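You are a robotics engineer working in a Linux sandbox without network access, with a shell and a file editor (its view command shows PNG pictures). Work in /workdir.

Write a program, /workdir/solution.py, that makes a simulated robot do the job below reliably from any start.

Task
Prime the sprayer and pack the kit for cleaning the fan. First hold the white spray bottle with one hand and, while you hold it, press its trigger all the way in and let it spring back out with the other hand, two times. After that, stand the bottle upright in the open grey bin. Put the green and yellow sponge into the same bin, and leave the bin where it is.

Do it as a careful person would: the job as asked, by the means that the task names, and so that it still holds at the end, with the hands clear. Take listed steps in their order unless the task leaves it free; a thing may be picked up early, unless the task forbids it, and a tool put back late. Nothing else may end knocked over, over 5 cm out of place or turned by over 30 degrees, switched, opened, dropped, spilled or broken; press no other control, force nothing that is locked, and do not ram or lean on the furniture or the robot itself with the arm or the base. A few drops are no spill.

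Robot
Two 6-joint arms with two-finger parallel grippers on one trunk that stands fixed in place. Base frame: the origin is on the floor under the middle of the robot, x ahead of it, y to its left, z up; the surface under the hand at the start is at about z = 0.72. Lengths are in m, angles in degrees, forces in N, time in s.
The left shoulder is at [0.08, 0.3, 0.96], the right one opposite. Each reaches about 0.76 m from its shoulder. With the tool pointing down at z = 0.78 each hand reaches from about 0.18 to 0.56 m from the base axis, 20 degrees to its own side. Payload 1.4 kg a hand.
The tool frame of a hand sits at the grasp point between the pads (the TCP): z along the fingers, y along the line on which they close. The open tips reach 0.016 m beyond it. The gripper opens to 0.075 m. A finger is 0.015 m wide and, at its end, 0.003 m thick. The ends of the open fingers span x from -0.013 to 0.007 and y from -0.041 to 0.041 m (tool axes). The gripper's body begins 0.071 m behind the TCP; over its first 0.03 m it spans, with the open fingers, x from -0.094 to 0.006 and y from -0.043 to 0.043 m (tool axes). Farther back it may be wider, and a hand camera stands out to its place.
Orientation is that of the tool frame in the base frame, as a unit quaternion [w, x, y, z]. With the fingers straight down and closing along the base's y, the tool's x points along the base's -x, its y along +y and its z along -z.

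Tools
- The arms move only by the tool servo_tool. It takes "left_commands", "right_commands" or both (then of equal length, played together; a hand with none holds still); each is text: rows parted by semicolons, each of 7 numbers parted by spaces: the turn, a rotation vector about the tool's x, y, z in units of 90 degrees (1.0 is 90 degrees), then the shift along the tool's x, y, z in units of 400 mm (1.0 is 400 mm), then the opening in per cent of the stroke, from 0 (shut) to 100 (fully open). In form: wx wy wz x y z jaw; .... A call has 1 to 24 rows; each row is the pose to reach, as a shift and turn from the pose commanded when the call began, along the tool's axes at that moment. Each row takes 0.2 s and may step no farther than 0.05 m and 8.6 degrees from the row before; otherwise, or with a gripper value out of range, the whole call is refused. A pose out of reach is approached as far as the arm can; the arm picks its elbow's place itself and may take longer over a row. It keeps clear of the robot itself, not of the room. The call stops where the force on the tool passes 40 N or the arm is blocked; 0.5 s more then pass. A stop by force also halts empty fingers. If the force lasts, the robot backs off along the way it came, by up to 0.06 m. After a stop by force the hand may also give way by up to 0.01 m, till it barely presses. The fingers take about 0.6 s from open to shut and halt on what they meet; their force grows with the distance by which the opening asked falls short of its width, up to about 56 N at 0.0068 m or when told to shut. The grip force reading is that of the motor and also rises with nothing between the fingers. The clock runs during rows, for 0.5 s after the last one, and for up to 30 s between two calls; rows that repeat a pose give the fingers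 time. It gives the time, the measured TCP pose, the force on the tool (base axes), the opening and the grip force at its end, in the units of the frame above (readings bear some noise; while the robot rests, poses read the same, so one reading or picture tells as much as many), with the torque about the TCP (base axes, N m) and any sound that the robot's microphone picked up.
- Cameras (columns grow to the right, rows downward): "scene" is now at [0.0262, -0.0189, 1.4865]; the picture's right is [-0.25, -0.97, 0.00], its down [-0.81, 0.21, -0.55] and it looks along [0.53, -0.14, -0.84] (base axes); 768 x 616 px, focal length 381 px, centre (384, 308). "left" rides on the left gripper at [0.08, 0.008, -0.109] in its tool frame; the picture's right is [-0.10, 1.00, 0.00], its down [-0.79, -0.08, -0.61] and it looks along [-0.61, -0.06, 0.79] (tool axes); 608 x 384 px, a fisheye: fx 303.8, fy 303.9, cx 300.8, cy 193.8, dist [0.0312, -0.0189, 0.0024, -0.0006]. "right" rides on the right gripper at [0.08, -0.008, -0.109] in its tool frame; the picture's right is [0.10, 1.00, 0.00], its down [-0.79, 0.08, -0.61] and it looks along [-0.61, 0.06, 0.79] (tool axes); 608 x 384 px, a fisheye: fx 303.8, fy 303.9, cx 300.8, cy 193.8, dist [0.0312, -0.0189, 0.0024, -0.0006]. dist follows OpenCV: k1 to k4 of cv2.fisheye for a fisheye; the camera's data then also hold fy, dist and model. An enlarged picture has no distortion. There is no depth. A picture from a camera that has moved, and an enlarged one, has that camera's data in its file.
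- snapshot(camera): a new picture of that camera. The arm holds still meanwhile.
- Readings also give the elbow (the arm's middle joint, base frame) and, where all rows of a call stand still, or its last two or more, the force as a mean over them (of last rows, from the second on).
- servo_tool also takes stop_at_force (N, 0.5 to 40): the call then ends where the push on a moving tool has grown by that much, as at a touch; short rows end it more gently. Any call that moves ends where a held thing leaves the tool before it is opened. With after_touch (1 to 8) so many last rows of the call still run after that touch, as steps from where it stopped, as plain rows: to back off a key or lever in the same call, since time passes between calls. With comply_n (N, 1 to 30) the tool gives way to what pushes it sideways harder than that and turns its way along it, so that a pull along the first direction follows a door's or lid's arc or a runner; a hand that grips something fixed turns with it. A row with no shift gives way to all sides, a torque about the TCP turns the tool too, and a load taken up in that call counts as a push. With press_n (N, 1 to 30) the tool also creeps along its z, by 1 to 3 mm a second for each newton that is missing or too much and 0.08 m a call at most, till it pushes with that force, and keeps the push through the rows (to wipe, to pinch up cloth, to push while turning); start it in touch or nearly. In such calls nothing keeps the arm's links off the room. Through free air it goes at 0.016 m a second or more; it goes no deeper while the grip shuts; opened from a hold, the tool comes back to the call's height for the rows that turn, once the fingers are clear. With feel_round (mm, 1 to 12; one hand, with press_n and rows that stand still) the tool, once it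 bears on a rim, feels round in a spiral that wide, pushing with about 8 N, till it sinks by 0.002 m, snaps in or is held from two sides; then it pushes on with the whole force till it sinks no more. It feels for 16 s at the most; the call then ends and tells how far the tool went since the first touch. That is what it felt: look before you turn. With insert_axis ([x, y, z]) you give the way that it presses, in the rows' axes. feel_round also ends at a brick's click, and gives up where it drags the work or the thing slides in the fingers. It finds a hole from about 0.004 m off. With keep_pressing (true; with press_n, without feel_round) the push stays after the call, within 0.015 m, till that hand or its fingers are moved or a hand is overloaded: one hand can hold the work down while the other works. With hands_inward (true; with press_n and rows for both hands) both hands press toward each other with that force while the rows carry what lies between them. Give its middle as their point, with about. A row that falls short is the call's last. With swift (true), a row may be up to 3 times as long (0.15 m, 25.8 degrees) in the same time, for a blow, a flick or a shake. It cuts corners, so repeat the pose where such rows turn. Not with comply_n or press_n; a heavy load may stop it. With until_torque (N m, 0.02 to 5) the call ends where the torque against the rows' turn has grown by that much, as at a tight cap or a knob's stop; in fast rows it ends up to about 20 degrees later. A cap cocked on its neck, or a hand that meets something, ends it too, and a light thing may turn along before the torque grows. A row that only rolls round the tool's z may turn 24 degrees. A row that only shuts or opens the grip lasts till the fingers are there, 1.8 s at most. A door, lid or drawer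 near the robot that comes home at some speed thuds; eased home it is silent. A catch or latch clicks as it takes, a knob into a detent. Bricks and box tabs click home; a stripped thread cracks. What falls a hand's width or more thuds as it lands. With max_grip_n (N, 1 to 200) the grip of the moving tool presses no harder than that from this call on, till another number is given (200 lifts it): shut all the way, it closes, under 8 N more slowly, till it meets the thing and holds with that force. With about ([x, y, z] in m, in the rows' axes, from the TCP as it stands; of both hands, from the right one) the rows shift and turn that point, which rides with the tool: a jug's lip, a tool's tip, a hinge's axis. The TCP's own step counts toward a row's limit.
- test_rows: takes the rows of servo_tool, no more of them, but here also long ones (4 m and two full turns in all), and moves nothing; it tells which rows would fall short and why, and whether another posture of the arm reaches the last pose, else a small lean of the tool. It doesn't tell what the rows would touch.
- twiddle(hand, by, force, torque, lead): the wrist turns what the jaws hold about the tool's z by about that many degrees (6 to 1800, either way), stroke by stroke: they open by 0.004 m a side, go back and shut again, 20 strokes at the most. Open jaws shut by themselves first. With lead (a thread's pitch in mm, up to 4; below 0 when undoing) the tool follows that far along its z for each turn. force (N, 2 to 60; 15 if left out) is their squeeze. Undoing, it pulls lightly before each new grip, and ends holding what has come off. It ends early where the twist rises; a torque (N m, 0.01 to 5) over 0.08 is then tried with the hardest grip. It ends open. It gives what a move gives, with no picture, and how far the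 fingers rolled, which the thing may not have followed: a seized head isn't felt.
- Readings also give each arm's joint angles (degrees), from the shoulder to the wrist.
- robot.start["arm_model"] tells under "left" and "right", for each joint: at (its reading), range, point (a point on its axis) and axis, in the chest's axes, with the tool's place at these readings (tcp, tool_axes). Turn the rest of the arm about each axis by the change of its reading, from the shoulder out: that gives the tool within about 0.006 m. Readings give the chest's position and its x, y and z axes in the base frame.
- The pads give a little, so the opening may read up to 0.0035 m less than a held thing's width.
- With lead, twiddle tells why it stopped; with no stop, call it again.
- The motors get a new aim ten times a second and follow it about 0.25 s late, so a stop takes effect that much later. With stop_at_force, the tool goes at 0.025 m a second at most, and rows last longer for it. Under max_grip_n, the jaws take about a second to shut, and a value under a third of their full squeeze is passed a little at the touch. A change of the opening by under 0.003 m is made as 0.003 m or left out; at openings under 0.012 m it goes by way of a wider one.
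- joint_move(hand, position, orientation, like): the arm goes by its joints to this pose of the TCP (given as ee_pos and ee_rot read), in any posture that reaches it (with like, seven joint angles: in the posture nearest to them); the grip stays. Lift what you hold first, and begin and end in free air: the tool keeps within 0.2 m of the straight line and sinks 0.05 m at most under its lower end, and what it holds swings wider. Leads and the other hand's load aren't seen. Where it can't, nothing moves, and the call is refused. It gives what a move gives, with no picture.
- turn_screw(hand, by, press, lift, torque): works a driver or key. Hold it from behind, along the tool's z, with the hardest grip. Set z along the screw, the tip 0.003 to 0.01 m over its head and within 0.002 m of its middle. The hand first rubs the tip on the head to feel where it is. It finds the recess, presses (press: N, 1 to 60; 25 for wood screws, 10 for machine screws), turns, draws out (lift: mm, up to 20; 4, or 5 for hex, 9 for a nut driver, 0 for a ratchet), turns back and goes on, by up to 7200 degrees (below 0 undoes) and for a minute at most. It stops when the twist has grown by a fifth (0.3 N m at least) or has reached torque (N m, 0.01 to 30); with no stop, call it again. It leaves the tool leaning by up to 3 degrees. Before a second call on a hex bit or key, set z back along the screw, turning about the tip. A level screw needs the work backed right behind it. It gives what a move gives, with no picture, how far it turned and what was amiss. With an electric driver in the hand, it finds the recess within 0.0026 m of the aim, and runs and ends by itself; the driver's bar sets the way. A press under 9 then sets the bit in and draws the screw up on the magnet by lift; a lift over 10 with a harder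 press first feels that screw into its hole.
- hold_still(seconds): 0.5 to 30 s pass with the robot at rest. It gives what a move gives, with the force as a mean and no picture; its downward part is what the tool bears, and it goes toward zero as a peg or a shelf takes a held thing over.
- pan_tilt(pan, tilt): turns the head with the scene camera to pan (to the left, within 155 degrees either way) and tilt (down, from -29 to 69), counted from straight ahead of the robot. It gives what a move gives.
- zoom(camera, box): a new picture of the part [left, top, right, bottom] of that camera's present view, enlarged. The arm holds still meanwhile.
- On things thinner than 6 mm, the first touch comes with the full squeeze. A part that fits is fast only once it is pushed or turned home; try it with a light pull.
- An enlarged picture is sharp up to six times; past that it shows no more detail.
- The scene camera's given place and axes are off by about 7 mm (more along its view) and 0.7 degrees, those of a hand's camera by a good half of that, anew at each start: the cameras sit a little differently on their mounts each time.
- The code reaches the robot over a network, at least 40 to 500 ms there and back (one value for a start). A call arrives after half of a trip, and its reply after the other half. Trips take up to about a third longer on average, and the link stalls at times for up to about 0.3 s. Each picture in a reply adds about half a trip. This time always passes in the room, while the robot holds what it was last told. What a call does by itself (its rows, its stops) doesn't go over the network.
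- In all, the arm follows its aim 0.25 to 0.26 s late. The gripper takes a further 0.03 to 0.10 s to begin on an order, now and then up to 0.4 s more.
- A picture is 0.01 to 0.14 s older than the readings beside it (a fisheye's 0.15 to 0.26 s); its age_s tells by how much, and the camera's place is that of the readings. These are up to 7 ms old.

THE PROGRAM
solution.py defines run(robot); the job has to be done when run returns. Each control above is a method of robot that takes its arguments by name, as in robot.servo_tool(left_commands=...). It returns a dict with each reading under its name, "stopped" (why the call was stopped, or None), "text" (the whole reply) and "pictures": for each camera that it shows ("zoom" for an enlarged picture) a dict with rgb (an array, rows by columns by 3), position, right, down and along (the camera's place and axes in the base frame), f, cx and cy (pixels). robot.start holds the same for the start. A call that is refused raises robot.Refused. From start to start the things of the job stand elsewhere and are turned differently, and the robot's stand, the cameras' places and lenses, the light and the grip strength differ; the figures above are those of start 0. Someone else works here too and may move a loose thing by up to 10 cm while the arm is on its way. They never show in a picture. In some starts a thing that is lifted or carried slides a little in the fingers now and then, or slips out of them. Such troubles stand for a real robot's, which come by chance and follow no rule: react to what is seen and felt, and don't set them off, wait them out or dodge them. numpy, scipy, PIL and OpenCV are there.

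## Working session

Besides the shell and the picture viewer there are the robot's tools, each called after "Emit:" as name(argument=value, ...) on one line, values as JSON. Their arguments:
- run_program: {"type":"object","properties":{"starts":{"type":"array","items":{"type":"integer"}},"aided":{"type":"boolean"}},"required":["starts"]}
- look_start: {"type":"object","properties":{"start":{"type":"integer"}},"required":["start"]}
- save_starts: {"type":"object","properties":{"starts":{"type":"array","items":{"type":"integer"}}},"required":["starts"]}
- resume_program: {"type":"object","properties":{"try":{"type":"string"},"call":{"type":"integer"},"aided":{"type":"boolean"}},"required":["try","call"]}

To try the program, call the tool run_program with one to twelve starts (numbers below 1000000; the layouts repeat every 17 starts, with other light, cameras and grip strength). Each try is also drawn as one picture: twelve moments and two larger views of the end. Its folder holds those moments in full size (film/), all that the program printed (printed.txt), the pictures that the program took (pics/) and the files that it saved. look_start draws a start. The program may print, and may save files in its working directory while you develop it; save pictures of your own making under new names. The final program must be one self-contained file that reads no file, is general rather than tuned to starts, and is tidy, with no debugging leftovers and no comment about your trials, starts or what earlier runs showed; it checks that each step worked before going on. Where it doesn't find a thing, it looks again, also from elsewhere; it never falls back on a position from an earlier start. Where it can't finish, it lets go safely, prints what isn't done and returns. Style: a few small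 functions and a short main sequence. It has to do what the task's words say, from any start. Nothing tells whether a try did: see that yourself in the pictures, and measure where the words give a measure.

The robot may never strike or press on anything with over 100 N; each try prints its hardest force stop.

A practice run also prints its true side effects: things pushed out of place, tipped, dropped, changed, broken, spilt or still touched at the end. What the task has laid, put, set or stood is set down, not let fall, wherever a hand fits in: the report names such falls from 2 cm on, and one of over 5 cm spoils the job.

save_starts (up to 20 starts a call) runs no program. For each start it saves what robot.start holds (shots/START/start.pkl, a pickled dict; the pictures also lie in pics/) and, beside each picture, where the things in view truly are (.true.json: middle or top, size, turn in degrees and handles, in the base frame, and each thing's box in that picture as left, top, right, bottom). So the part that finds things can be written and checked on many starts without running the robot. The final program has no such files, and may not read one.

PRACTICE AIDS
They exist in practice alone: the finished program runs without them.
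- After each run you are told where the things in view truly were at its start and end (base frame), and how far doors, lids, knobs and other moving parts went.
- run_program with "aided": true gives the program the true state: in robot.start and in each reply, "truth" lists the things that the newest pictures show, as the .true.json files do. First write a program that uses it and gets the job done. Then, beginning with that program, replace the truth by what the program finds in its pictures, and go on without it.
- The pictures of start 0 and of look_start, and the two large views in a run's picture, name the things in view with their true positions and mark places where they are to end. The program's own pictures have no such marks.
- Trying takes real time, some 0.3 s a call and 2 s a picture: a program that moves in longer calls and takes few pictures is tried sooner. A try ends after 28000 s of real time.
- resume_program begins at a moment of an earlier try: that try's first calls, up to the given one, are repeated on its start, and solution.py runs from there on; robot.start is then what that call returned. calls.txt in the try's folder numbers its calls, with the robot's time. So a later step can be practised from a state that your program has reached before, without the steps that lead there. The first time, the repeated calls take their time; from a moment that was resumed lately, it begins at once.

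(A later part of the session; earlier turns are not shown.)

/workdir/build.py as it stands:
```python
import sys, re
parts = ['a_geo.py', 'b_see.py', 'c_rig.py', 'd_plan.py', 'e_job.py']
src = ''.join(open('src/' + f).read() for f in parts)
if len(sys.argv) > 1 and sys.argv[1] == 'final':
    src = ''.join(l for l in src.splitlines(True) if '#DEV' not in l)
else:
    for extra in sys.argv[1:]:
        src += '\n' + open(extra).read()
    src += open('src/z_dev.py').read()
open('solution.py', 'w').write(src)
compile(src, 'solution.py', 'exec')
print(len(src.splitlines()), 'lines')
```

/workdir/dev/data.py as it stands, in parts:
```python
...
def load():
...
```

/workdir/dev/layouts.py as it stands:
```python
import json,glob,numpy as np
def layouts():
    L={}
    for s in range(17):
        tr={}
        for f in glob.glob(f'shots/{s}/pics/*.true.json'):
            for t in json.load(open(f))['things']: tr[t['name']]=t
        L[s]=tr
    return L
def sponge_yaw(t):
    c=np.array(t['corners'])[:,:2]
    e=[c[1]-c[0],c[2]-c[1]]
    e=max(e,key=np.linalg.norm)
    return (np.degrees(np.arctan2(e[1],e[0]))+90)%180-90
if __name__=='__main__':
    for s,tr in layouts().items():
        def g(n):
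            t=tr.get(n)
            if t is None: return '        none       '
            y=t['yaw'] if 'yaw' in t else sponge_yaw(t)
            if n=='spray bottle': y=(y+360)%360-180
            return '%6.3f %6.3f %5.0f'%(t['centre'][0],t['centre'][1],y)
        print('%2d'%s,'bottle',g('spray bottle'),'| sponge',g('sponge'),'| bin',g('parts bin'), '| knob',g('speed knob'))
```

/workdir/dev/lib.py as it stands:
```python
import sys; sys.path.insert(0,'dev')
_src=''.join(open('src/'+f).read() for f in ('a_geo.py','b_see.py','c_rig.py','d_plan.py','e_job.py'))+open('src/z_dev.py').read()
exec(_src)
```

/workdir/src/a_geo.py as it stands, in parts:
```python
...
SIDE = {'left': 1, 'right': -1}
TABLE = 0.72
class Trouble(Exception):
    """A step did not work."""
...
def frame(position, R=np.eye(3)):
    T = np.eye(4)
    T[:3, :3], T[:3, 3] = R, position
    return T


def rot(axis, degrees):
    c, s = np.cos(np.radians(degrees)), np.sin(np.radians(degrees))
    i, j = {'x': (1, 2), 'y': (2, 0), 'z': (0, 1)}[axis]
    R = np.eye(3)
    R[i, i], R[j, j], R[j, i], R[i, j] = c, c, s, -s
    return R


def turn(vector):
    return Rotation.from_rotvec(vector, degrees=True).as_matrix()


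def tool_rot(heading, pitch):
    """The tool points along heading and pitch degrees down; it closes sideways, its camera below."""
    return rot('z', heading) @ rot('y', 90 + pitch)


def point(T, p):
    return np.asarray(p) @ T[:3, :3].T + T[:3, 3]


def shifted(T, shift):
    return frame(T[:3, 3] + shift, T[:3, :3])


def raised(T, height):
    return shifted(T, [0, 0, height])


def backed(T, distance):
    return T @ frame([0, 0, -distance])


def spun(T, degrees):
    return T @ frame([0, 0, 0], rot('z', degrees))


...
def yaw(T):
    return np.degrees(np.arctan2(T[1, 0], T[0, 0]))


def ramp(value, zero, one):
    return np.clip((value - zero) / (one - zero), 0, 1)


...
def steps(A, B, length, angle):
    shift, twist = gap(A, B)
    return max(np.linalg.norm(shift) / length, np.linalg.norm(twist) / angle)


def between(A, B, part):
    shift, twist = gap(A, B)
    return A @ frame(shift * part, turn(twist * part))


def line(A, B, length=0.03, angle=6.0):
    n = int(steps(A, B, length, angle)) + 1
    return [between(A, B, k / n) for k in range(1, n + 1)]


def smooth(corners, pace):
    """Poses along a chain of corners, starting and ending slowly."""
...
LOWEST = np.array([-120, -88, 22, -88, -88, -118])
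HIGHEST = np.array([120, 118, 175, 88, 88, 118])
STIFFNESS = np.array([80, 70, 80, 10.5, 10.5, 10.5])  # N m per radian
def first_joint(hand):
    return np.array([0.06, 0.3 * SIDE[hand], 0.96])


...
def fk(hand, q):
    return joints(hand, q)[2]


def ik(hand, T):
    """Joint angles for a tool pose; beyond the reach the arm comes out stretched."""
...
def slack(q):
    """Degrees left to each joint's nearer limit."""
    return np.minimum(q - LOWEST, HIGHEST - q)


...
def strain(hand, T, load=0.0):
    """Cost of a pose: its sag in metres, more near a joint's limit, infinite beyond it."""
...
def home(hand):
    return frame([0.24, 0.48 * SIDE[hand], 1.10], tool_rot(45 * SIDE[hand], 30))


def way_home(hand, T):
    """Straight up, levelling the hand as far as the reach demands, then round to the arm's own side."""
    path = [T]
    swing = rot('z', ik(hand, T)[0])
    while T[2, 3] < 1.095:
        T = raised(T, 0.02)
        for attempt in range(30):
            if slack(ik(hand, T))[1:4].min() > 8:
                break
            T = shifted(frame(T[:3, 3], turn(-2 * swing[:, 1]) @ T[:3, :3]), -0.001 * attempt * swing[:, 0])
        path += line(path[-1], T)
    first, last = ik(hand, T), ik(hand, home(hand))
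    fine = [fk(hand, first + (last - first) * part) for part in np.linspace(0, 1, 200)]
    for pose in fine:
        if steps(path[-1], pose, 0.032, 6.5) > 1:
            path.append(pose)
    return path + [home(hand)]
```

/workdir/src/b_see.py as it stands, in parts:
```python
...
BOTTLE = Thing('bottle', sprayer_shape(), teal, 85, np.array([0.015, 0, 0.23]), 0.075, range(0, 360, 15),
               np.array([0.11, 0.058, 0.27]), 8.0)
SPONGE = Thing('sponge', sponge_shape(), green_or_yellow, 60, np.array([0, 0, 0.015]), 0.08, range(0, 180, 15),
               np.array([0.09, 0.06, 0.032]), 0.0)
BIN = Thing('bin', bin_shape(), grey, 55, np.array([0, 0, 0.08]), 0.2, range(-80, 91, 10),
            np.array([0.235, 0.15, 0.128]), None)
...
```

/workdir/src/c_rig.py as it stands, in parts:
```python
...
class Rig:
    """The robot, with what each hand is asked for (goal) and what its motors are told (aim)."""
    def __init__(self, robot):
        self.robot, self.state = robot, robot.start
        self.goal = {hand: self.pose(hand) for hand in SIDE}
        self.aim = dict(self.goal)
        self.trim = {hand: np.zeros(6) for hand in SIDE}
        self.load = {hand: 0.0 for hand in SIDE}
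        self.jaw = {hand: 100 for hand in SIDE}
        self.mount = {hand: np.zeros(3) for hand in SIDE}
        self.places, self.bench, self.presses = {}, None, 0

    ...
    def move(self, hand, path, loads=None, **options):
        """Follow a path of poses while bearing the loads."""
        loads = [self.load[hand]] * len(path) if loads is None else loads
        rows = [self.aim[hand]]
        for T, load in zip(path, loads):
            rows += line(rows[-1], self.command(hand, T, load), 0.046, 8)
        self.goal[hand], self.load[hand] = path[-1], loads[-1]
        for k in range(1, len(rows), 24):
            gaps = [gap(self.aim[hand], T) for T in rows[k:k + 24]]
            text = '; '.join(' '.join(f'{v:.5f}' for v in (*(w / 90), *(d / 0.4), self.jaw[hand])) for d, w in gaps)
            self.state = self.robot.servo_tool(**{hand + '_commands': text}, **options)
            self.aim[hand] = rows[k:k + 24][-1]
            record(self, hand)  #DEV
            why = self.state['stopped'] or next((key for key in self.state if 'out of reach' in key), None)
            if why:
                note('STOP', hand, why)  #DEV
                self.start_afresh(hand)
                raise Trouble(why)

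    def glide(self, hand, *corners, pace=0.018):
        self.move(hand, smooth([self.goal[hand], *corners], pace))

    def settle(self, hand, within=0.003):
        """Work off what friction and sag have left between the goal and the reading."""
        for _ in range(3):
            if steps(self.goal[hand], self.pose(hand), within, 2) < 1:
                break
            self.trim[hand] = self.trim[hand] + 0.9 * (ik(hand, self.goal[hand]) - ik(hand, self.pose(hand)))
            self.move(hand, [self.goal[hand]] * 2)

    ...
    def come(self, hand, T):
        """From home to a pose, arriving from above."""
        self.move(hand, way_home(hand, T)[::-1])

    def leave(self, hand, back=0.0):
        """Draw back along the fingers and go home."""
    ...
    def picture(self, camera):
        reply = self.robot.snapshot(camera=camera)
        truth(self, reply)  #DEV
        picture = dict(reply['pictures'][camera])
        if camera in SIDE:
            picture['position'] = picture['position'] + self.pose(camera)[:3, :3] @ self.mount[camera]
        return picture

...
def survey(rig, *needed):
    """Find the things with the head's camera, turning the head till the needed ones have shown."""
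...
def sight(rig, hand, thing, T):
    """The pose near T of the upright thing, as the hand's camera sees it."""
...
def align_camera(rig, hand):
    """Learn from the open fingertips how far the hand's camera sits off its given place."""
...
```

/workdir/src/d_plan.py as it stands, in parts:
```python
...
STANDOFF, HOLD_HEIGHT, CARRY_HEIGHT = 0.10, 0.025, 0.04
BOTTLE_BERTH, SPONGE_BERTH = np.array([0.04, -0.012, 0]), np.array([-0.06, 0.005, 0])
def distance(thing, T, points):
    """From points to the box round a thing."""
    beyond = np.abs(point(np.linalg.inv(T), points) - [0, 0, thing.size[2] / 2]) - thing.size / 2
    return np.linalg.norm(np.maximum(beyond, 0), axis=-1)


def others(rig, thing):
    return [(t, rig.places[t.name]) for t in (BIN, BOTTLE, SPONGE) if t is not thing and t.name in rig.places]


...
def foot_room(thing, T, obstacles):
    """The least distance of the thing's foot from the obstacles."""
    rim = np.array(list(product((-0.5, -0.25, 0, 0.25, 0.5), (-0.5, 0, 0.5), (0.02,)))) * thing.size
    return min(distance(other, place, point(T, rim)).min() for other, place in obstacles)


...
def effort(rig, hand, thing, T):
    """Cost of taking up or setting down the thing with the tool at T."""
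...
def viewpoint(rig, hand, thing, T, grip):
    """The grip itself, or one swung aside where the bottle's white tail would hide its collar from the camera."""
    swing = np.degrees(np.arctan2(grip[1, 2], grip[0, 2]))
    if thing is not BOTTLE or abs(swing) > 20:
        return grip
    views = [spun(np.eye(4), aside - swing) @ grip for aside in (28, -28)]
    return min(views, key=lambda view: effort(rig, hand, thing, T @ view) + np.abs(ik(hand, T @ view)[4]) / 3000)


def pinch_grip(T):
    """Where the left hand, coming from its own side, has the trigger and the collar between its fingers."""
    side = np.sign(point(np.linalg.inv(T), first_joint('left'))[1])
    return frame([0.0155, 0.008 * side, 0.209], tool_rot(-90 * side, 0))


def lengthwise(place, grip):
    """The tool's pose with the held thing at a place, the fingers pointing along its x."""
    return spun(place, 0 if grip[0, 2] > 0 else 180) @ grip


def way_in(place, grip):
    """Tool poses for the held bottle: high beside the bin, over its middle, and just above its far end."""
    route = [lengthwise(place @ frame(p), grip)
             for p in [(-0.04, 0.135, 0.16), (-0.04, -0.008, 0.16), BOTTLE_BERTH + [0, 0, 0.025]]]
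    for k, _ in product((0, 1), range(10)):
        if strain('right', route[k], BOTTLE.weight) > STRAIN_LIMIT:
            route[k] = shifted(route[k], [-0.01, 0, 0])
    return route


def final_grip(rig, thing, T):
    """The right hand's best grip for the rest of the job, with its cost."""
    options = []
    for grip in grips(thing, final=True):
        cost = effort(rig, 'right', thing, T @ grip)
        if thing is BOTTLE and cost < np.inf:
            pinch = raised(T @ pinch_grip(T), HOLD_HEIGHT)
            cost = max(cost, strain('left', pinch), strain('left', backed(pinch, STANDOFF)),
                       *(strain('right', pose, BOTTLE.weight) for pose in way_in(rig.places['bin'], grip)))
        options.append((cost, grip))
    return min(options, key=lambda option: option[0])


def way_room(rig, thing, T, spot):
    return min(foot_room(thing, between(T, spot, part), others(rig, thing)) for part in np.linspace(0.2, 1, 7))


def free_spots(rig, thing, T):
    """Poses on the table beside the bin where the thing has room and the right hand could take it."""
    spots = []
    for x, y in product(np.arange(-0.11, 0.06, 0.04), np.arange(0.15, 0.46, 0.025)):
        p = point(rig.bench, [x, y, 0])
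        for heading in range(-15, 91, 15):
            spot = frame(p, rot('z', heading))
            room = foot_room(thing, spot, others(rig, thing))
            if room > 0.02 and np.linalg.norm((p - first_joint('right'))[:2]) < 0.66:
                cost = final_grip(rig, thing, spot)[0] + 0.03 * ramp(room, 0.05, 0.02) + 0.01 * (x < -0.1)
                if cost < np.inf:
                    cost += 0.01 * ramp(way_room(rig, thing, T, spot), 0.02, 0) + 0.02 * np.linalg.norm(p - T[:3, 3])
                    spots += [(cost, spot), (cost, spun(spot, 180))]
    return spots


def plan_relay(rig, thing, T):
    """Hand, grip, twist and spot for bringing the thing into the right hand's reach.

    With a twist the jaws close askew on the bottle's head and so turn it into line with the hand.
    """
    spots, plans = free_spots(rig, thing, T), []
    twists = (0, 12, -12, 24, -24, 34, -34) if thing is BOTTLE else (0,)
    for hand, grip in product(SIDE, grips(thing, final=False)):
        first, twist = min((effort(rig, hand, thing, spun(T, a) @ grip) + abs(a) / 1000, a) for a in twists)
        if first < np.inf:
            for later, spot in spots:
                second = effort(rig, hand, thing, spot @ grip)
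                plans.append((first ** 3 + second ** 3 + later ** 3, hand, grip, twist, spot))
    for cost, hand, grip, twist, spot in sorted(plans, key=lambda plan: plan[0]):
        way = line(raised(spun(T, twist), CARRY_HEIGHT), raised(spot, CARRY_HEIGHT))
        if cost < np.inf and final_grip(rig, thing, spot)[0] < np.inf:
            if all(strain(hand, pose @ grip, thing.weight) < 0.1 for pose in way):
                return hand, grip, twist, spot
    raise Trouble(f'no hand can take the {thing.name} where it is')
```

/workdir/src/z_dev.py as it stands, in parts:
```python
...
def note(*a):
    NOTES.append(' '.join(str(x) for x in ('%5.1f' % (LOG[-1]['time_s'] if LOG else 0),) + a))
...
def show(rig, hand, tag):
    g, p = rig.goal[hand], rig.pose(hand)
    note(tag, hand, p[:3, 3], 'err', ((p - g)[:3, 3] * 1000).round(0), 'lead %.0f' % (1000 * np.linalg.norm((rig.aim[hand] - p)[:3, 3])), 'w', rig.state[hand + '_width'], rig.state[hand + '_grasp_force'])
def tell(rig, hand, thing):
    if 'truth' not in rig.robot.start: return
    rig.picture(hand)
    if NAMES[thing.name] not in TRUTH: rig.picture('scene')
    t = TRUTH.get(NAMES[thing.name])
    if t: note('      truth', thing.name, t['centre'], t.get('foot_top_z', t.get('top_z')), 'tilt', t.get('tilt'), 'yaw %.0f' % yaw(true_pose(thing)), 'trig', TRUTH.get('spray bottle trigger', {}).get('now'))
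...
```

View /workdir/tmp/a.png

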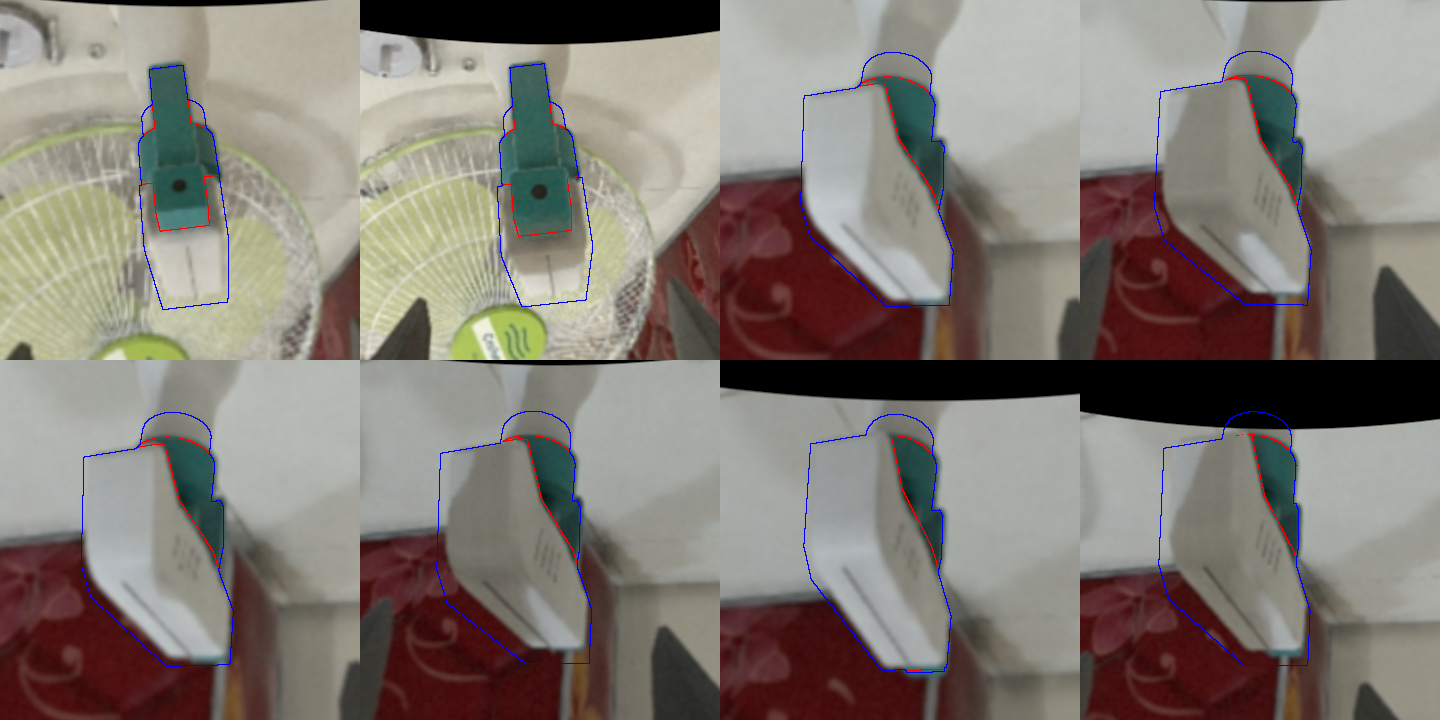

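```bash
cd /workdir && python - <<'E'
p='/workdir/src/a_geo.py'
s=open(p).read()
s=s[:s.index('def way_home')]+'''def way_home(hand, T):
    """Up, with the hand levelled and drawn in as far as the joints demand, then round to the arm's own side."""
    path = [T]
    out, across, up = rot('z', ik(hand, T)[0]).T
    while T[2, 3] < 1.095:
        needed = min(8, slack(ik(hand, T)).min()) - 0.01
        options = [frame(T[:3, 3] + 0.02 * up - inward * out, turn(-level * across) @ T[:3, :3])
                   for inward in (0, 0.01, -0.01, 0.025) for level in (0, 2, 4, 6, 9, 12, -4)]
        T = next((option for option in options if slack(ik(hand, option)).min() > needed), None)
        if T is None:
            break
        path += line(path[-1], T)
    first, last = ik(hand, path[-1]), ik(hand, home(hand))
    for part in np.linspace(0, 1, 200):
        pose = fk(hand, first + (last - first) * part)
        if steps(path[-1], pose, 0.032, 6.5) > 1:
            path.append(pose)
    return path + [home(hand)]
'''
s=s.replace("HIGHEST = np.array([120, 118, 175, 88, 88, 118])","HIGHEST = np.array([120, 118, 170, 88, 88, 118])")
open(p,'w').write(s)

p='/workdir/src/c_rig.py'
s=open(p).read()
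s=s.replace('''        rows = [self.aim[hand]]
''','''        if any(slack(ik(hand, T)).min() < -8 for T in path):
            raise Trouble(f'the {hand} arm cannot go that way')
        rows = [self.aim[hand]]
''')
s=s.replace('''        self.places, self.bench''','''        self.held = {}
        self.places, self.bench''')
open(p,'w').write(s)

p='/workdir/src/d_plan.py'
s=open(p).read()
a=s.index("    swing = np.degrees(np.arctan2(grip[1, 2]"); b=s.index('def pinch_grip')
s=s[:a]+'''    if thing is not BOTTLE or grip[0, 2] < 0.3:
        return grip
    views = [(effort(rig, hand, thing, T @ view) - abs(aside) / 800 + abs(ik(hand, T @ view)[4]) / 5000, view)
             for aside in (50, -50, 38, -38, 26, -26) for view in [frame(grip[:3, 3], tool_rot(aside, 30))]]
    return min(views, key=lambda option: option[0])[1]


'''+s[b:]
a=s.index("            pinch = raised(T @ pinch_grip(T)"); b=s.index("        options.append((cost, grip))")
s=s[:a]+'''            cost = max(cost, *(strain('right', pose, BOTTLE.weight) for pose in way_in(rig.places['bin'], grip)))
'''+s[b:]
a=s.index("def free_spots"); b=s.index("def plan_relay")
s=s[:a]+'''def free_spots(rig, thing, T):
    """Poses on the table beside the bin where the thing has room, each with a cost for tightness and distance."""
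    for x, y in product(np.arange(-0.11, 0.06, 0.04), np.arange(0.15, 0.46, 0.025)):
        p = point(rig.bench, [x, y, 0])
        for heading in range(-15, 91, 15):
            spot = frame(p, rot('z', heading))
            room = foot_room(thing, spot, others(rig, thing))
            if room > 0.02 and np.linalg.norm((p - first_joint('right'))[:2]) < 0.66:
                tight = 0.03 * ramp(room, 0.05, 0.02) + 0.01 * ramp(way_room(rig, thing, T, spot), 0.02, 0)
                yield tight + 0.01 * (x < -0.1) + 0.02 * np.linalg.norm(p - T[:3, 3]), spot


def priming_spot(rig, grip):
    """Where the right hand holds the bottle with ease and the left hand can get at its trigger."""
    options = []
    for cost, spot in free_spots(rig, BOTTLE, rig.places['bottle']):
        spot = lengthwise(spot, grip)
        T = raised(spot, HOLD_HEIGHT)
        pinch = T @ pinch_grip(T)
        cost += effort(rig, 'right', BOTTLE, spot @ grip) + strain('left', pinch) + strain('left', backed(pinch, STANDOFF))
        options.append((cost, spot))
    cost, spot = min(options, key=lambda option: option[0], default=(np.inf, None))
    if cost == np.inf:
        raise Trouble('there is no room to prime the bottle')
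    return spot


'''+s[b:]
s=s.replace('''    spots, plans = free_spots(rig, thing, T), []
''','''    spots = [(cost + final_grip(rig, thing, spot)[0], spot) for cost, spot in free_spots(rig, thing, T)]
    spots = [(cost, spun(spot, flip)) for cost, spot in spots for flip in (0, 180) if cost < np.inf]
    plans = []
''')
s=s.replace("if cost < np.inf and final_grip(rig, thing, spot)[0] < np.inf:\n            if all(strain(hand, pose @ grip, thing.weight) < 0.1 for pose in way):\n                return hand, grip, twist, spot","if cost < np.inf and all(strain(hand, pose @ grip, thing.weight) < 0.1 for pose in way):\n            return hand, grip, twist, spot")
s=s.replace('''    """The tool's pose with the held thing at a place, the fingers pointing along its x."""
    return spun(place, 0 if grip[0, 2] > 0 else 180) @ grip''','''    """The held thing's pose at a place, with the fingers pointing along the place's x."""
    return spun(place, 0 if grip[0, 2] > 0 else 180)''')
s=s.replace("route = [lengthwise(place @ frame(p), grip)\n","route = [lengthwise(place @ frame(p), grip) @ grip\n")
open(p,'w').write(s)
E
cat > src/e_job.py <<'E'


# ------------------------------------------------------------------ handling

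def close_in(rig, hand, thing, T, grip):
    """Bring the open hand to a grip on the thing, looking twice on the way; gives the thing's pose as last seen."""
    view = viewpoint(rig, hand, thing, T, grip)
    rig.come(hand, backed(T @ view, STANDOFF))
    T = sight(rig, hand, thing, T)
    rig.glide(hand, backed(T @ view, 0.06))
    T = sight(rig, hand, thing, T)
    for back in (0.04, 0):
        rig.glide(hand, backed(T @ grip, back))
        rig.settle(hand)
    show(rig, hand, 'close')  #DEV
    return T


def holds(rig, hand, thing):
    low, high = (0.018, 0.030) if thing is BOTTLE else (0.025, 0.066)
    return low < rig.width(hand) < high


def check_hold(rig, hand, thing):
    if not holds(rig, hand, thing):
        raise Trouble(f'the {hand} hand has no good hold of the {thing.name}')


def take(rig, hand, thing, grip, twist=0):
    """Grip the thing; gives the shift from where the head's camera saw it to where the hand found it."""
    T = rig.places[thing.name]
    seen = close_in(rig, hand, thing, T, spun(np.eye(4), twist) @ grip)
    rig.grip(hand, 0, 200 if thing is BOTTLE else 12)
    show(rig, hand, 'shut'); tell(rig, hand, thing)  #DEV
    check_hold(rig, hand, thing)
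    rig.held[hand] = thing, rig.goal[hand]
    return (seen - T)[:3, 3]


def carry(rig, hand, *corners):
    """Take up the held thing's weight, if the hand does not bear it yet, and carry it through the corners."""
    thing = rig.held[hand][0]
    loads = list(np.arange(rig.load[hand] + 1.5, thing.weight, 1.5))
    path = [raised(rig.goal[hand], load / 1000) for load in loads]
    path += smooth([path[-1] if path else rig.goal[hand], *corners], 0.018)
    rig.move(hand, path, loads + [thing.weight] * (len(path) - len(loads)))
    show(rig, hand, 'carried'); tell(rig, hand, thing)  #DEV
    check_hold(rig, hand, thing)


def carry_to(rig, hand, spot, grip, shift):
    """Carry the held thing low over the table till it hangs just above a spot."""
    thing, start = rig.held[hand]
    end = shifted(spot, shift) @ grip
    height = CARRY_HEIGHT + 0.03 * (way_room(rig, thing, rig.places[thing.name], spot) < 0.015)
    carry(rig, hand, raised(start, height), raised(end, height), raised(end, HOLD_HEIGHT))
    rig.held[hand], rig.places[thing.name] = (thing, end), spot


def set_down(rig, hand, T, jaw=100):
    """Lower the held thing till the tool is at T, let the ground take its weight, and open."""
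    thing = rig.held[hand][0]
    path = smooth([rig.goal[hand], T], 0.008)
    loads = [rig.load[hand]] * len(path) + list(np.linspace(rig.load[hand], 0, 7))
    rig.move(hand, path + [raised(T, -0.004)] * 7, loads)
    show(rig, hand, 'down'); tell(rig, hand, thing)  #DEV
    del rig.held[hand]
    rig.goal[hand] = raised(T, (rig.pose(hand) - T)[2, 3])
    rig.grip(hand, jaw)
    show(rig, hand, 'open'); tell(rig, hand, thing)  #DEV


def put_back(rig, hand):
    """Return a thing that is still held to the last free spot, clear of the bin's walls."""
    thing, rest = rig.held[hand]
    rig.load[hand] = min(rig.load[hand], thing.weight)
    here = rig.goal[hand]
    if np.linalg.norm((here - rest)[:2, 3]) > 0.03:
        height = 0.16 if distance(BIN, rig.places['bin'], [*here[:2, 3], TABLE]) < 0.06 else CARRY_HEIGHT
        carry(rig, hand, raised(here, (rest - here)[2, 3] + height), raised(rest, height), raised(rest, HOLD_HEIGHT))
    set_down(rig, hand, rest)


def let_go(rig):
    """After a trouble: set down what is still held, and bring the open hands home."""
    for hand in SIDE:
        if hand in rig.held and holds(rig, hand, rig.held[hand][0]):
            try:
                put_back(rig, hand)
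            except Trouble:
                pass
        rig.held.pop(hand, None)
        if steps(rig.goal[hand], home(hand), 0.01, 3) > 1 or rig.jaw[hand] < 100:
            rig.move(hand, [rig.goal[hand]] * 4, np.linspace(rig.load[hand], 0, 4))
            rig.grip(hand, 100)
            rig.leave(hand, 0.06)


# ------------------------------------------------------------------ the job

def relay(rig, thing):
    """Move the thing to where the right hand can take it."""
    hand, grip, twist, spot = plan_relay(rig, thing, rig.places[thing.name])
    note('relay', thing.name, hand, 'pitch %.0f' % np.degrees(np.arcsin(-grip[2, 2])), 'twist', twist, spot[:2, 3], '%.0f' % yaw(spot))  #DEV
    carry_to(rig, hand, spot, grip, take(rig, hand, thing, grip, twist))
    set_down(rig, hand, rig.held[hand][1])
    rig.leave(hand, STANDOFF)


def take_for_good(rig, thing):
    """Take the thing with the right hand, after bringing it into that hand's reach if need be."""
    for _ in range(4):
        survey(rig, thing)
        cost, grip = final_grip(rig, thing, rig.places[thing.name])
        note('final grip', thing.name, '%.3f' % cost, 'pitch %.0f' % np.degrees(np.arcsin(-grip[2, 2])))  #DEV
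        if cost < 0.1:
            return grip, take(rig, 'right', thing, grip)
        relay(rig, thing)
    raise Trouble(f'the {thing.name} stays out of reach')


def press_trigger(rig):
    """Pinch the trigger against the collar till it stops, then let it out."""
    width = 1
    for _ in range(4):
        try:
            rig.grip('left', 0, 28)
        except Trouble:
            continue
        finally:  #DEV
            show(rig, 'left', 'pinch'); show(rig, 'right', 'holder'); tell(rig, 'left', BOTTLE)  #DEV
        if abs(rig.width('left') - width) < 0.001:
            break
        width = rig.width('left')
    rig.grip('left', 100)
    show(rig, 'left', 'unpinch'); tell(rig, 'left', BOTTLE)  #DEV
    check_hold(rig, 'right', BOTTLE)
    if not 0.040 < width < 0.055:
        raise Trouble('the trigger did not go all the way in')
    rig.presses += 1


def prime(rig, grip, shift):
    carry_to(rig, 'right', priming_spot(rig, grip), grip, shift)
    T = rig.pose('right') @ np.linalg.inv(grip)
    note('prime at', T[:3, 3], '%.0f' % yaw(T), ik('left', T @ pinch_grip(T)).round())  #DEV
    close_in(rig, 'left', BOTTLE, T, pinch_grip(T))
    while rig.presses < 2:
        press_trigger(rig)
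    rig.leave('left', STANDOFF)


def stow_bottle(rig, grip, shift):
    beside, over, above = way_in(shifted(rig.places['bin'], shift), grip)
    rest = rig.held['right'][1]
    near = between(rest, beside, 0.7)
    carry(rig, 'right', raised(rest, 0.06), raised(near, (rest - near)[2, 3] + 0.07), beside, over, above)
    set_down(rig, 'right', raised(above, -0.025))
    rig.leave('right', STANDOFF)


def stow_sponge(rig, grip, shift):
    end = lengthwise(shifted(rig.places['bin'], shift) @ frame(SPONGE_BERTH), grip) @ grip
    over = backed(raised(end, 0.08), 0.09)
    here = rig.goal['right']
    carry(rig, 'right', raised(here, (over - here)[2, 3]), over, raised(end, 0.08))
    rig.settle('right')
    set_down(rig, 'right', raised(end, 0.008), 92)
    rig.glide('right', raised(rig.goal['right'], 0.05))
    rig.leave('right', STANDOFF)


def pack_bottle(rig):
    grip, shift = take_for_good(rig, BOTTLE)
    if rig.presses < 2:
        prime(rig, grip, shift)
    stow_bottle(rig, grip, shift)


def pack_sponge(rig):
    grip, shift = take_for_good(rig, SPONGE)
    stow_sponge(rig, grip, shift)


def persist(rig, step):
    for attempt in range(4):
        try:
            return step(rig)
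        except Trouble as why:
            note('TROUBLE', why)  #DEV
            let_go(rig)
            if attempt == 3:
                raise


def run(robot):
    rig = Rig(robot)
    try:
        for hand in SIDE:
            rig.leave(hand)
            align_camera(rig, hand)
        persist(rig, pack_bottle)
        persist(rig, pack_sponge)
        rig.picture('scene')
    except Trouble as why:
        print('Not done:', why)
E
cat > dev/t13.py <<'E'
exec(open('dev/lib.py').read())
import layouts
class R: pass
pitch=lambda g: np.degrees(np.arcsin(-g[2,2]))
def low(h,P):
    w=way_home(h,P); return '%.0f/%d'%(min(slack(ik(h,p)).min() for p in w),len(w))
for s,tr in layouts.layouts().items():
    rig=R(); t=tr['spray bottle']; Rz=rot('z',t['yaw']+180)
    B=frame(np.r_[t['centre'][:2],.72]-Rz@[.0055,0,0],Rz)
    S=frame(np.r_[tr['sponge']['centre'][:2],.72],rot('z',layouts.sponge_yaw(tr['sponge'])))
    N=frame(np.r_[tr['parts bin']['centre'][:2],.72])
    rig.places=dict(bottle=B,sponge=S,bin=N); rig.bench=N
    t0=time.time()
    c,g2=final_grip(rig,BOTTLE,B); spot=B
    out='%2d direct %.3f'%(s,c)
    try:
        if c>0.1:
            hand,grip,twist,spot=plan_relay(rig,BOTTLE,B)
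            c,g2=final_grip(rig,BOTTLE,spot)
            out+=' %s p%.0f tw%3d %.3f %s| spot %s %4.0f later %.3f p%.0f'%(hand,pitch(grip),twist,effort(rig,hand,BOTTLE,spun(B,twist)@grip),low(hand,backed(spun(B,twist)@grip,.1)),(spot-N)[:2,3],yaw(spot),c,pitch(g2))
        rig.places['bottle']=spot
        P=priming_spot(rig,g2); T=raised(P,.025); L=T@pinch_grip(T)
        out+=' | prime %s %.0f %.3f %s %s'%(P[:2,3],yaw(P),strain('right',T@g2,8),ik('left',backed(L,.1)).round(),low('left',backed(L,.1)))
    except Trouble as e: out+=str(e)
    print(out,'%.0fs'%(time.time()-t0),flush=True)
E
python dev/t13.py
```

```text
 0 direct inf left p35 tw  0 0.073 14/23| spot [-0.07  0.4 ] -150 later 0.068 p45 | prime [ 0.559 -0.14 ] -120 0.055 [-51.  32. 119. -61.  21.   0.] 27/31 8s
 1 direct inf left p45 tw  0 0.064 37/17| spot [-0.07   0.375]   30 later 0.069 p45 | prime [0.439 0.035] 90 0.050 [-67.  12. 153. -75.  67.   0.] 13/26 6s
 2 direct inf left p45 tw 34 0.029 4/21| spot [0.05  0.225]  -90 later 0.058 p40 | prime [0.449 0.035] -90 0.053 [-68.  17. 145. -72.  68.   0.] 16/27 5s
 3 direct inf left p30 tw 12 0.071 21/24| spot [-0.07   0.375] -150 later 0.067 p45 | prime [0.479 0.035] -165 0.063 [ -1.  21. 138. -69. -74.  -0.] 14/28 7s
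 4 direct inf left p45 tw 24 0.036 7/22| spot [0.05  0.275]    0 later 0.059 p45 | prime [ 0.459 -0.04 ] 90 0.043 [-69.  24. 134. -68.  69.   0.] 19/29 8s
 5 direct inf left p45 tw  0 0.059 26/16| spot [-0.11   0.375] -150 later 0.092 p30 | prime [ 0.609 -0.015] -120 0.080 [-32.  25. 131. -67.   2.   0.] 21/28 1s
 6 direct 0.079 | prime [ 0.379 -0.065] 180 0.052 [-17.  19. 142. -71. -73.  -0.] 15/29 1s
 7 direct inf left p45 tw  0 0.047 10/17| spot [-0.07  0.15]  180 later 0.067 p45 | prime [0.439 0.035] -90 0.050 [-70.  16. 146. -72.  70.   0.] 16/27 2s
 8 direct inf left p40 tw  0 0.041 4/15| spot [-0.07   0.375] -165 later 0.066 p35 | prime [0.499 0.01 ] -90 0.054 [-62.  23. 134. -68.  62.   0.] 20/28 6s
 9 direct inf left p45 tw 24 0.033 9/19| spot [-0.07  0.3 ] -165 later 0.062 p40 | prime [0.499 0.035] -90 0.061 [-60.  20. 140. -70.  60.   0.] 18/27 5s
10 direct inf left p45 tw  0 0.045 15/14| spot [-0.11  0.3 ] -150 later 0.067 p45 | prime [0.439 0.11 ] -150 0.068 [ 10.   5. 162. -77. -70.  -0.] 8/26 2s
11 direct inf left p45 tw  0 0.053 11/18| spot [-0.07  0.35]   15 later 0.062 p45 | prime [0.429 0.135] 30 0.068 [ 18.  10. 156. -76. -78.  -0.] 10/26 4s
12 direct 0.077 | prime [ 0.549 -0.04 ] 75 0.061 [-48.  23. 136. -68.  33.   0.] 20/28 1s
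13 direct inf left p45 tw  0 0.039 11/19| spot [-0.07  0.4 ]  -90 later 0.058 p45 | prime [ 0.459 -0.065] -90 0.041 [-72.  31. 120. -62.  72.   0.] 16/31 11s
14 direct 0.071 | prime [ 0.459 -0.04 ] -90 0.043 [-71.  28. 127. -65.  71.   0.] 17/30 1s
15 direct 0.080 | prime [0.499 0.085] -90 0.065 [-54.  14. 150. -74.  54.   0.] 14/25 1s
16 direct 0.088 | prime [ 0.499 -0.09 ] 75 0.052 [-60.  24. 133. -67.  45.   0.] 21/30 1s
```

```bash
cd /workdir && python - <<'E'
p='/workdir/src/d_plan.py'
s=open(p).read()
s=s.replace("""        options.append((cost, spot))
    cost, spot = min(options""","""        options.append((cost + 0.03 * (ik('left', backed(pinch, STANDOFF))[4] / 90) ** 2, spot))
    cost, spot = min(options""")
s=s.replace("np.arange(-0.11, 0.06, 0.04)","np.arange(-0.11, 0.08, 0.03)")
open(p,'w').write(s)
E
python build.py
```

```text
964 lines
```

Emit:
run_program(starts=[13], aided=true)

```text
start 13: the program ran to its end; ended at 208 s after 101 calls; force stops 0; side effects: none; picture: runs/019_start13/film.png
truly, at the start (base frame, m): spray bottle middle [0.412, 0.256, 0.855], turned 132.0 degrees; spray bottle trigger middle [0.436, 0.229, 0.945], turned to -0.0 degrees (shut 0.0, open 20.0); parts bin middle [0.449, -0.29, 0.784], turned -90.0 degrees; sponge middle [0.334, -0.118, 0.736]; pivot nut middle [0.65, 0.071, 0.723], turned -70.0 degrees; pivot bolt middle [0.633, 0.039, 0.725], turned -93.0 degrees; speed knob middle [0.626, 0.0, 0.737], turned -50.0 degrees; swing cord toggle middle [0.711, -0.25, 0.725], turned -98.0 degrees; cross-head screwdriver middle [0.775, -0.194, 0.733], turned 93.0 degrees; mains cord middle [0.75, -0.229, 0.732]; front guard middle [0.843, 0.079, 0.93], turned 18.0 degrees; fan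 rotor middle [0.865, 0.078, 0.899], turned to 0.0 degrees (shut 0.0, open 360.0)
truly, at the end (base frame, m): spray bottle middle [0.494, -0.307, 0.859], turned 48.0 degrees; spray bottle trigger middle [0.47, -0.335, 0.949], turned to -0.0 degrees (shut 0.0, open 20.0); parts bin middle [0.449, -0.289, 0.783], turned -90.0 degrees; sponge middle [0.393, -0.28, 0.741]
truly, parts that move: spray bottle trigger turns from 0 (shut) to 20 (open) degrees: -0 at the start, -0 to 20 on the way, -0 at the end; fan rotor turns from 0 (shut) to 360 (open) degrees: 0 at the start, 0 to 0 on the way, 0 at the end
```

```bash
cd /workdir && cat runs/019_start13/notes.txt | grep -v 'locate [bs][ip]' | cut -c1-150
```

```text
  5.5 mount left [-3.9 -1.2  0.8] 0.93
 11.2 mount right [3.7 0.1 0.9] 0.92
 11.2 locate bottle [0.411 0.266] -49 0.81 vs truth [3. 6. 0.] -1
 11.2 final grip bottle inf pitch 30
 11.2 relay bottle left pitch 45 twist 0 [0.366 0.114] -90
 32.7 sight left bottle [ 21. -11.  15.] [ 1.9 -4.4 -0.4] 0.89 vs truth [23. -5. 15.] -2
 35.3 sight left bottle [-7.  1. -2.] [ 2.3 -4.5  0.6] 0.90 vs truth [16. -3. 13.] -1
 42.7 close left [0.425 0.257 0.986] err [ 0.  0. -0.] lead 3 w 0.0749 0.0
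 44.8 shut left [0.426 0.257 0.986] err [ 1.  0. -0.] lead 4 w 0.0239 54.0
 44.8       truth bottle [0.417, 0.26, 0.856] [0.719, 0.992] tilt 3 yaw -48 trig -0.0
 50.0 carried left [0.383 0.105 1.016] err [ 4. -0.  5.] lead 25 w 0.0239 54.2
 50.0       truth bottle [0.379, 0.118, 0.885] [0.749, 1.021] tilt 2 yaw -89 trig -0.0
 54.1 down left [0.382 0.105 0.984] err [ 3. -0.  2.] lead 6 w 0.0239 54.2
 54.1       truth bottle [0.378, 0.118, 0.856] [0.72, 0.992] tilt 2 yaw -89 trig -0.0
 56.3 open left [0.379 0.105 0.983] err [ 0.  0. -2.] lead 2 w 0.0749 0.1
 56.3       truth bottle [0.374, 0.117, 0.855] [0.72, 0.99] tilt 0 yaw -89 trig -0.0
 64.4 locate bottle [0.375 0.127] -89 0.82 vs truth [1. 4. 0.] -0
 64.4 final grip bottle 0.058 pitch 45
 73.8 sight right bottle [-7. 14.  2.] [0.5 1.  0.6] 0.93 vs truth [-5. 18.  2.] 0
 76.2 sight right bottle [-1. -5.  2.] [-0.1  2.2 -0.2] 0.93 vs truth [-6. 14.  4.] 0
 82.7 close right [0.369 0.137 0.977] err [ 1.  1. -0.] lead 3 w 0.0749 0.1
 84.7 shut right [0.369 0.137 0.977] err [ 1.  1. -0.] lead 3 w 0.0239 53.7
 84.7       truth bottle [0.374, 0.118, 0.855] [0.72, 0.99] tilt 0 yaw -89 trig -0.0
 91.9 carried right [ 0.484 -0.07   1.   ] err [ 4.  5. -2.] lead 48 w 0.0239 54.5
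 91.9       truth bottle [0.48, -0.084, 0.878] [0.743, 1.013] tilt 0 yaw -104 trig -0.0
 91.9 prime at [ 0.486 -0.072  0.747] -105 [-54.  35. 114. -59.  39.   0.]
100.0 sight left bottle [ -3. -16.  24.] [-2.6 -3.  -3.2] 0.83 vs truth [-1. -7. 28.] -4
102.4 sight left bottle [-2. -1. -2.] [-2.2 -3.2  0.2] 0.85 vs truth [-3. -8. 26.] -4
110.3 close left [ 0.466 -0.102  0.976] err [-1. -1. -2.] lead 8 w 0.0745 0.1
113.8 pinch left [ 0.469 -0.097  0.975] err [ 2.  3. -3.] lead 5 w 0.0513 26.2
113.8 holder right [ 0.498 -0.076  1.003] err [18. -1.  1.] lead 45 w 0.0239 54.1
113.8       truth bottle [0.503, -0.093, 0.882] [0.745, 1.018] tilt 3 yaw -105 trig 20.0
116.6 pinch left [ 0.469 -0.097  0.975] err [ 2.  3. -3.] lead 5 w 0.0513 25.7
116.6 holder right [ 0.498 -0.076  1.003] err [18. -1.  1.] lead 45 w 0.0239 54.1
116.6       truth bottle [0.503, -0.093, 0.882] [0.745, 1.018] tilt 3 yaw -105 trig 20.0
119.0 unpinch left [ 0.466 -0.103  0.976] err [-1. -3. -2.] lead 10 w 0.0749 0.1
119.0       truth bottle [0.504, -0.089, 0.883] [0.745, 1.02] tilt 3 yaw -105 trig -0.0
122.8 pinch left [ 0.469 -0.097  0.974] err [ 2.  3. -4.] lead 6 w 0.0505 25.1
122.8 holder right [ 0.498 -0.076  1.004] err [18. -1.  1.] lead 45 w 0.0239 53.9
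122.8       truth bottle [0.503, -0.093, 0.882] [0.745, 1.018] tilt 3 yaw -105 trig 20.0
125.7 pinch left [ 0.469 -0.097  0.974] err [ 2.  3. -4.] lead 6 w 0.0505 25.3
125.7 holder right [ 0.498 -0.076  1.004] err [18. -1.  1.] lead 45 w 0.0239 54.0
125.7       truth bottle [0.503, -0.093, 0.882] [0.745, 1.018] tilt 3 yaw -105 trig 20.0
128.1 unpinch left [ 0.466 -0.103  0.975] err [-1. -3. -3.] lead 10 w 0.0745 0.0
128.1       truth bottle [0.503, -0.089, 0.883] [0.745, 1.02] tilt 3 yaw -105 trig -0.0
146.3 carried right [ 0.486 -0.284  1.012] err [4. 3. 9.] lead 49 w 0.0239 53.7
146.3       truth bottle [0.474, -0.285, 0.89] [0.753, 1.027] tilt 2 yaw -179 trig -0.0
150.3 down right [ 0.487 -0.285  0.979] err [4. 2. 6.] lead 6 w 0.0239 54.0
150.3       truth bottle [0.476, -0.286, 0.86] [0.723, 0.997] tilt 2 yaw -179 trig -0.0
152.6 open right [ 0.484 -0.284  0.979] err [ 2.  2. -0.] lead 2 w 0.0745 0.0
152.6       truth bottle [0.479, -0.288, 0.859] [0.724, 0.994] tilt 0 yaw -179 trig -0.0
157.6 locate bottle [ 0.488 -0.29 ] -180 0.88 vs truth [ 3. -2. -4.] -1
157.6 final grip sponge 0.017 pitch 70
168.4 sight right sponge [3. 1. 2.] [ 0.2  1.2 -1.1] 0.98 vs truth [0. 6. 2.] -1
170.8 sight right sponge [-2.  1. -1.] [0.3 0.6 0.1] 0.98 vs truth [-2.  7.  1.] -1
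176.2 close right [ 0.328 -0.122  0.742] err [-0. -0. -0.] lead 4 w 0.0745 0.1
180.5 shut right [ 0.329 -0.122  0.742] err [2. 1. 0.] lead 2 w 0.0429 8.1
180.5       truth sponge [0.336, -0.119, 0.736] 0.753 tilt None yaw -111 trig -0.0
189.2 carried right [ 0.379 -0.275  0.824] err [-1.  3.  2.] lead 5 w 0.0414 7.5
189.2       truth sponge [0.388, -0.273, 0.817] 0.836 tilt None yaw -178 trig -0.0
195.6 down right [ 0.384 -0.28   0.748] err [ 4. -3.  2.] lead 4 w 0.0414 7.9
195.6       truth sponge [0.393, -0.28, 0.742] 0.759 tilt None yaw -179 trig -0.0
197.8 open right [ 0.383 -0.28   0.748] err [ 4. -3. -0.] lead 2 w 0.0695 0.0
197.8       truth sponge [0.394, -0.279, 0.741] 0.757 tilt None yaw -179 trig -0.0
```

View /workdir/runs/019_start13/film.png

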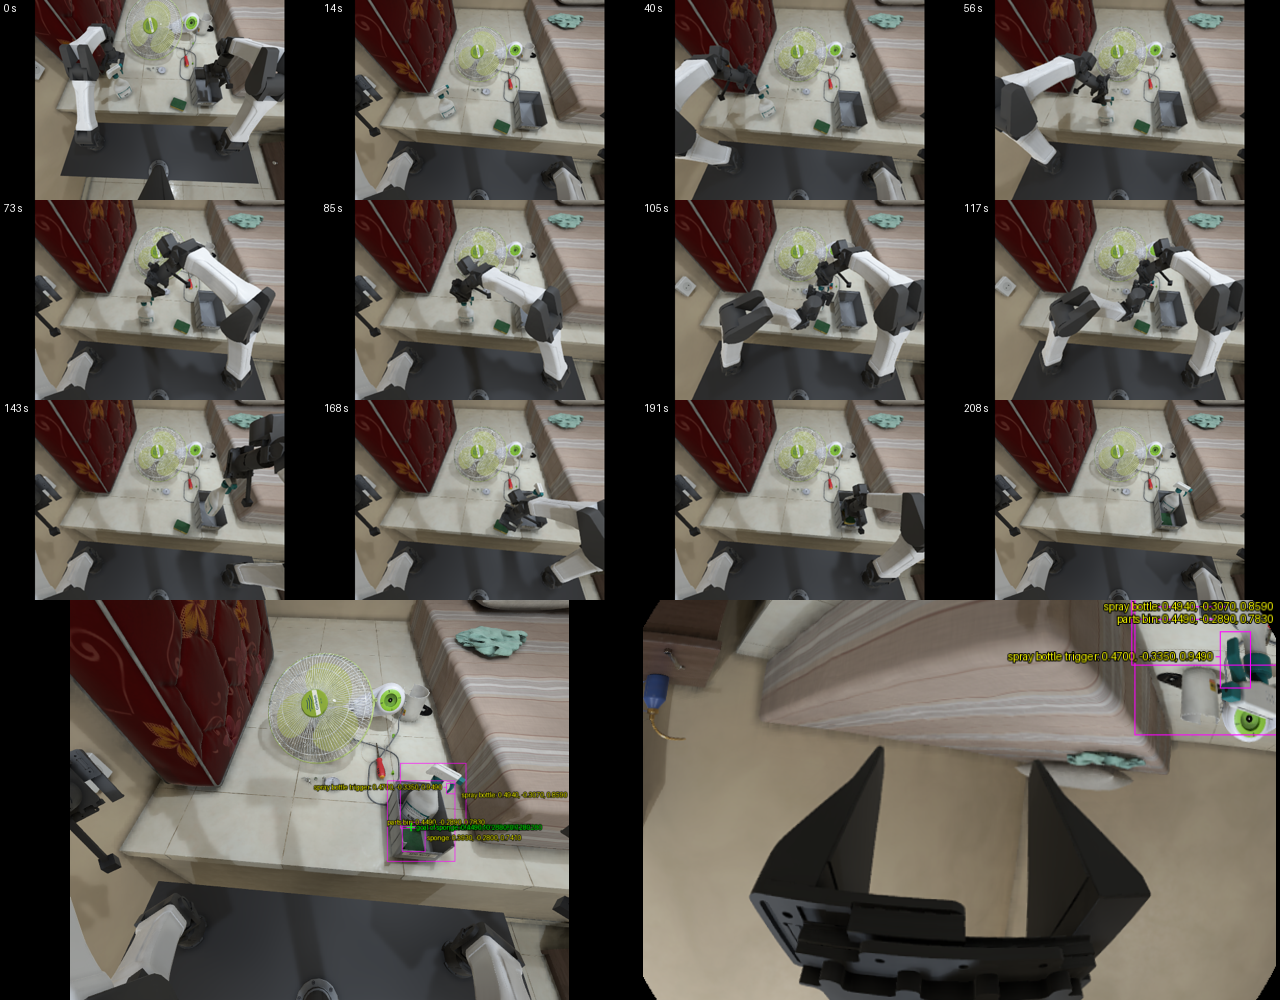

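```bash
cd /workdir && python - <<'E'
import pickle,numpy as np
np.set_printoptions(precision=3,suppress=True,linewidth=170)
L=pickle.load(open('runs/019_start13/log.pkl','rb'))
for r in L:
    if 90<r['time_s']<132: print(r['time_s'],r['hand'],r['left_ee_pos'],r['right_ee_pos'],r['left_width'],r['left_wrist_force'])
E
ls runs/019_start13/pics/*.png | tr '\n' ' '; ls runs/019_start13/film
```

```text
91.9 right [0.2394, 0.4798, 1.0988] [0.4838, -0.0704, 0.9999] 0.0749 [0.9, 0.9, 1.8]
98.1 left [0.3761, -0.0581, 1.0604] [0.4838, -0.0706, 0.9999] 0.0749 [-1.3, 1.3, 3.2]
100.0 left [0.3765, -0.0582, 0.9596] [0.4838, -0.0707, 1.0] 0.0749 [-0.3, 0.1, 2.5]
102.4 left [0.4105, -0.0788, 0.982] [0.4837, -0.0707, 1.0] 0.0749 [-1.1, 3.2, 0.0]
104.7 left [0.426, -0.0861, 0.9825] [0.4837, -0.0708, 1.0] 0.0749 [-1.8, 2.3, 1.0]
105.9 left [0.4291, -0.0884, 0.9768] [0.4837, -0.0708, 1.0] 0.0749 [-2.6, 3.1, -0.1]
107.8 left [0.4632, -0.1024, 0.9754] [0.4969, -0.0737, 1.0037] 0.0749 [-5.2, 4.1, 0.6]
109.1 left [0.4654, -0.1021, 0.976] [0.4986, -0.0736, 1.0045] 0.0749 [-5.0, 2.7, 1.3]
110.3 left [0.4658, -0.1017, 0.9761] [0.4988, -0.0737, 1.0046] 0.0745 [-4.2, 1.8, 0.0]
113.8 left [0.4691, -0.0973, 0.9748] [0.4985, -0.0759, 1.0034] 0.0513 [-3.9, 1.3, 0.9]
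116.6 left [0.4691, -0.0973, 0.9748] [0.4985, -0.076, 1.0034] 0.0513 [-3.7, 0.4, 0.4]
119.0 left [0.4655, -0.1032, 0.9759] [0.4989, -0.0734, 1.0048] 0.0749 [-4.3, 1.1, 1.7]
122.8 left [0.4691, -0.0973, 0.9741] [0.4981, -0.0759, 1.0035] 0.0505 [-4.4, 2.0, 1.5]
125.7 left [0.4691, -0.0974, 0.9742] [0.4981, -0.0761, 1.0035] 0.0505 [-3.9, 1.5, 0.5]
128.1 left [0.4657, -0.1031, 0.975] [0.4985, -0.0731, 1.0049] 0.0745 [-3.5, -0.5, 0.1]
runs/019_start13/pics/000_left.png runs/019_start13/pics/000_right.png runs/019_start13/pics/000_scene.png runs/019_start13/pics/003_left.png runs/019_start13/pics/006_right.png runs/019_start13/pics/008_scene.png runs/019_start13/pics/009_zoom.png runs/019_start13/pics/010_zoom.png runs/019_start13/pics/011_zoom.png runs/019_start13/pics/014_left.png runs/019_start13/pics/016_left.png runs/019_start13/pics/023_left.png runs/019_start13/pics/026_left.png runs/019_start13/pics/028_left.png runs/019_start13/pics/031_left.png runs/019_start13/pics/035_scene.png runs/019_start13/pics/036_zoom.png runs/019_start13/pics/037_zoom.png runs/019_start13/pics/038_zoom.png runs/019_start13/pics/042_right.png runs/019_start13/pics/044_right.png runs/019_start13/pics/052_right.png runs/019_start13/pics/055_right.png runs/019_start13/pics/059_left.png runs/019_start13/pics/061_left.png runs/019_start13/pics/070_left.png runs/019_start13/pics/073_left.png runs/019_start13/pics/075_left.png runs/019_start13/pics/078_left.png runs/019_start13/pics/080_left.png runs/019_start13/pics/082_left.png runs/019_start13/pics/089_right.png runs/019_start13/pics/092_right.png runs/019_start13/pics/094_right.png runs/019_start13/pics/096_scene.png runs/019_start13/pics/097_zoom.png runs/019_start13/pics/098_zoom.png runs/019_start13/pics/099_zoom.png runs/019_start13/pics/103_right.png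 runs/019_start13/pics/105_right.png runs/019_start13/pics/111_right.png runs/019_start13/pics/114_right.png runs/019_start13/pics/118_right.png runs/019_start13/pics/120_right.png runs/019_start13/pics/125_scene.png 00_0s.png
01_14s.png
02_40s.png
03_56s.png
04_73s.png
05_85s.png
06_105s.png
07_117s.png
08_143s.png
09_168s.png
10_191s.png
11_208s.png
```

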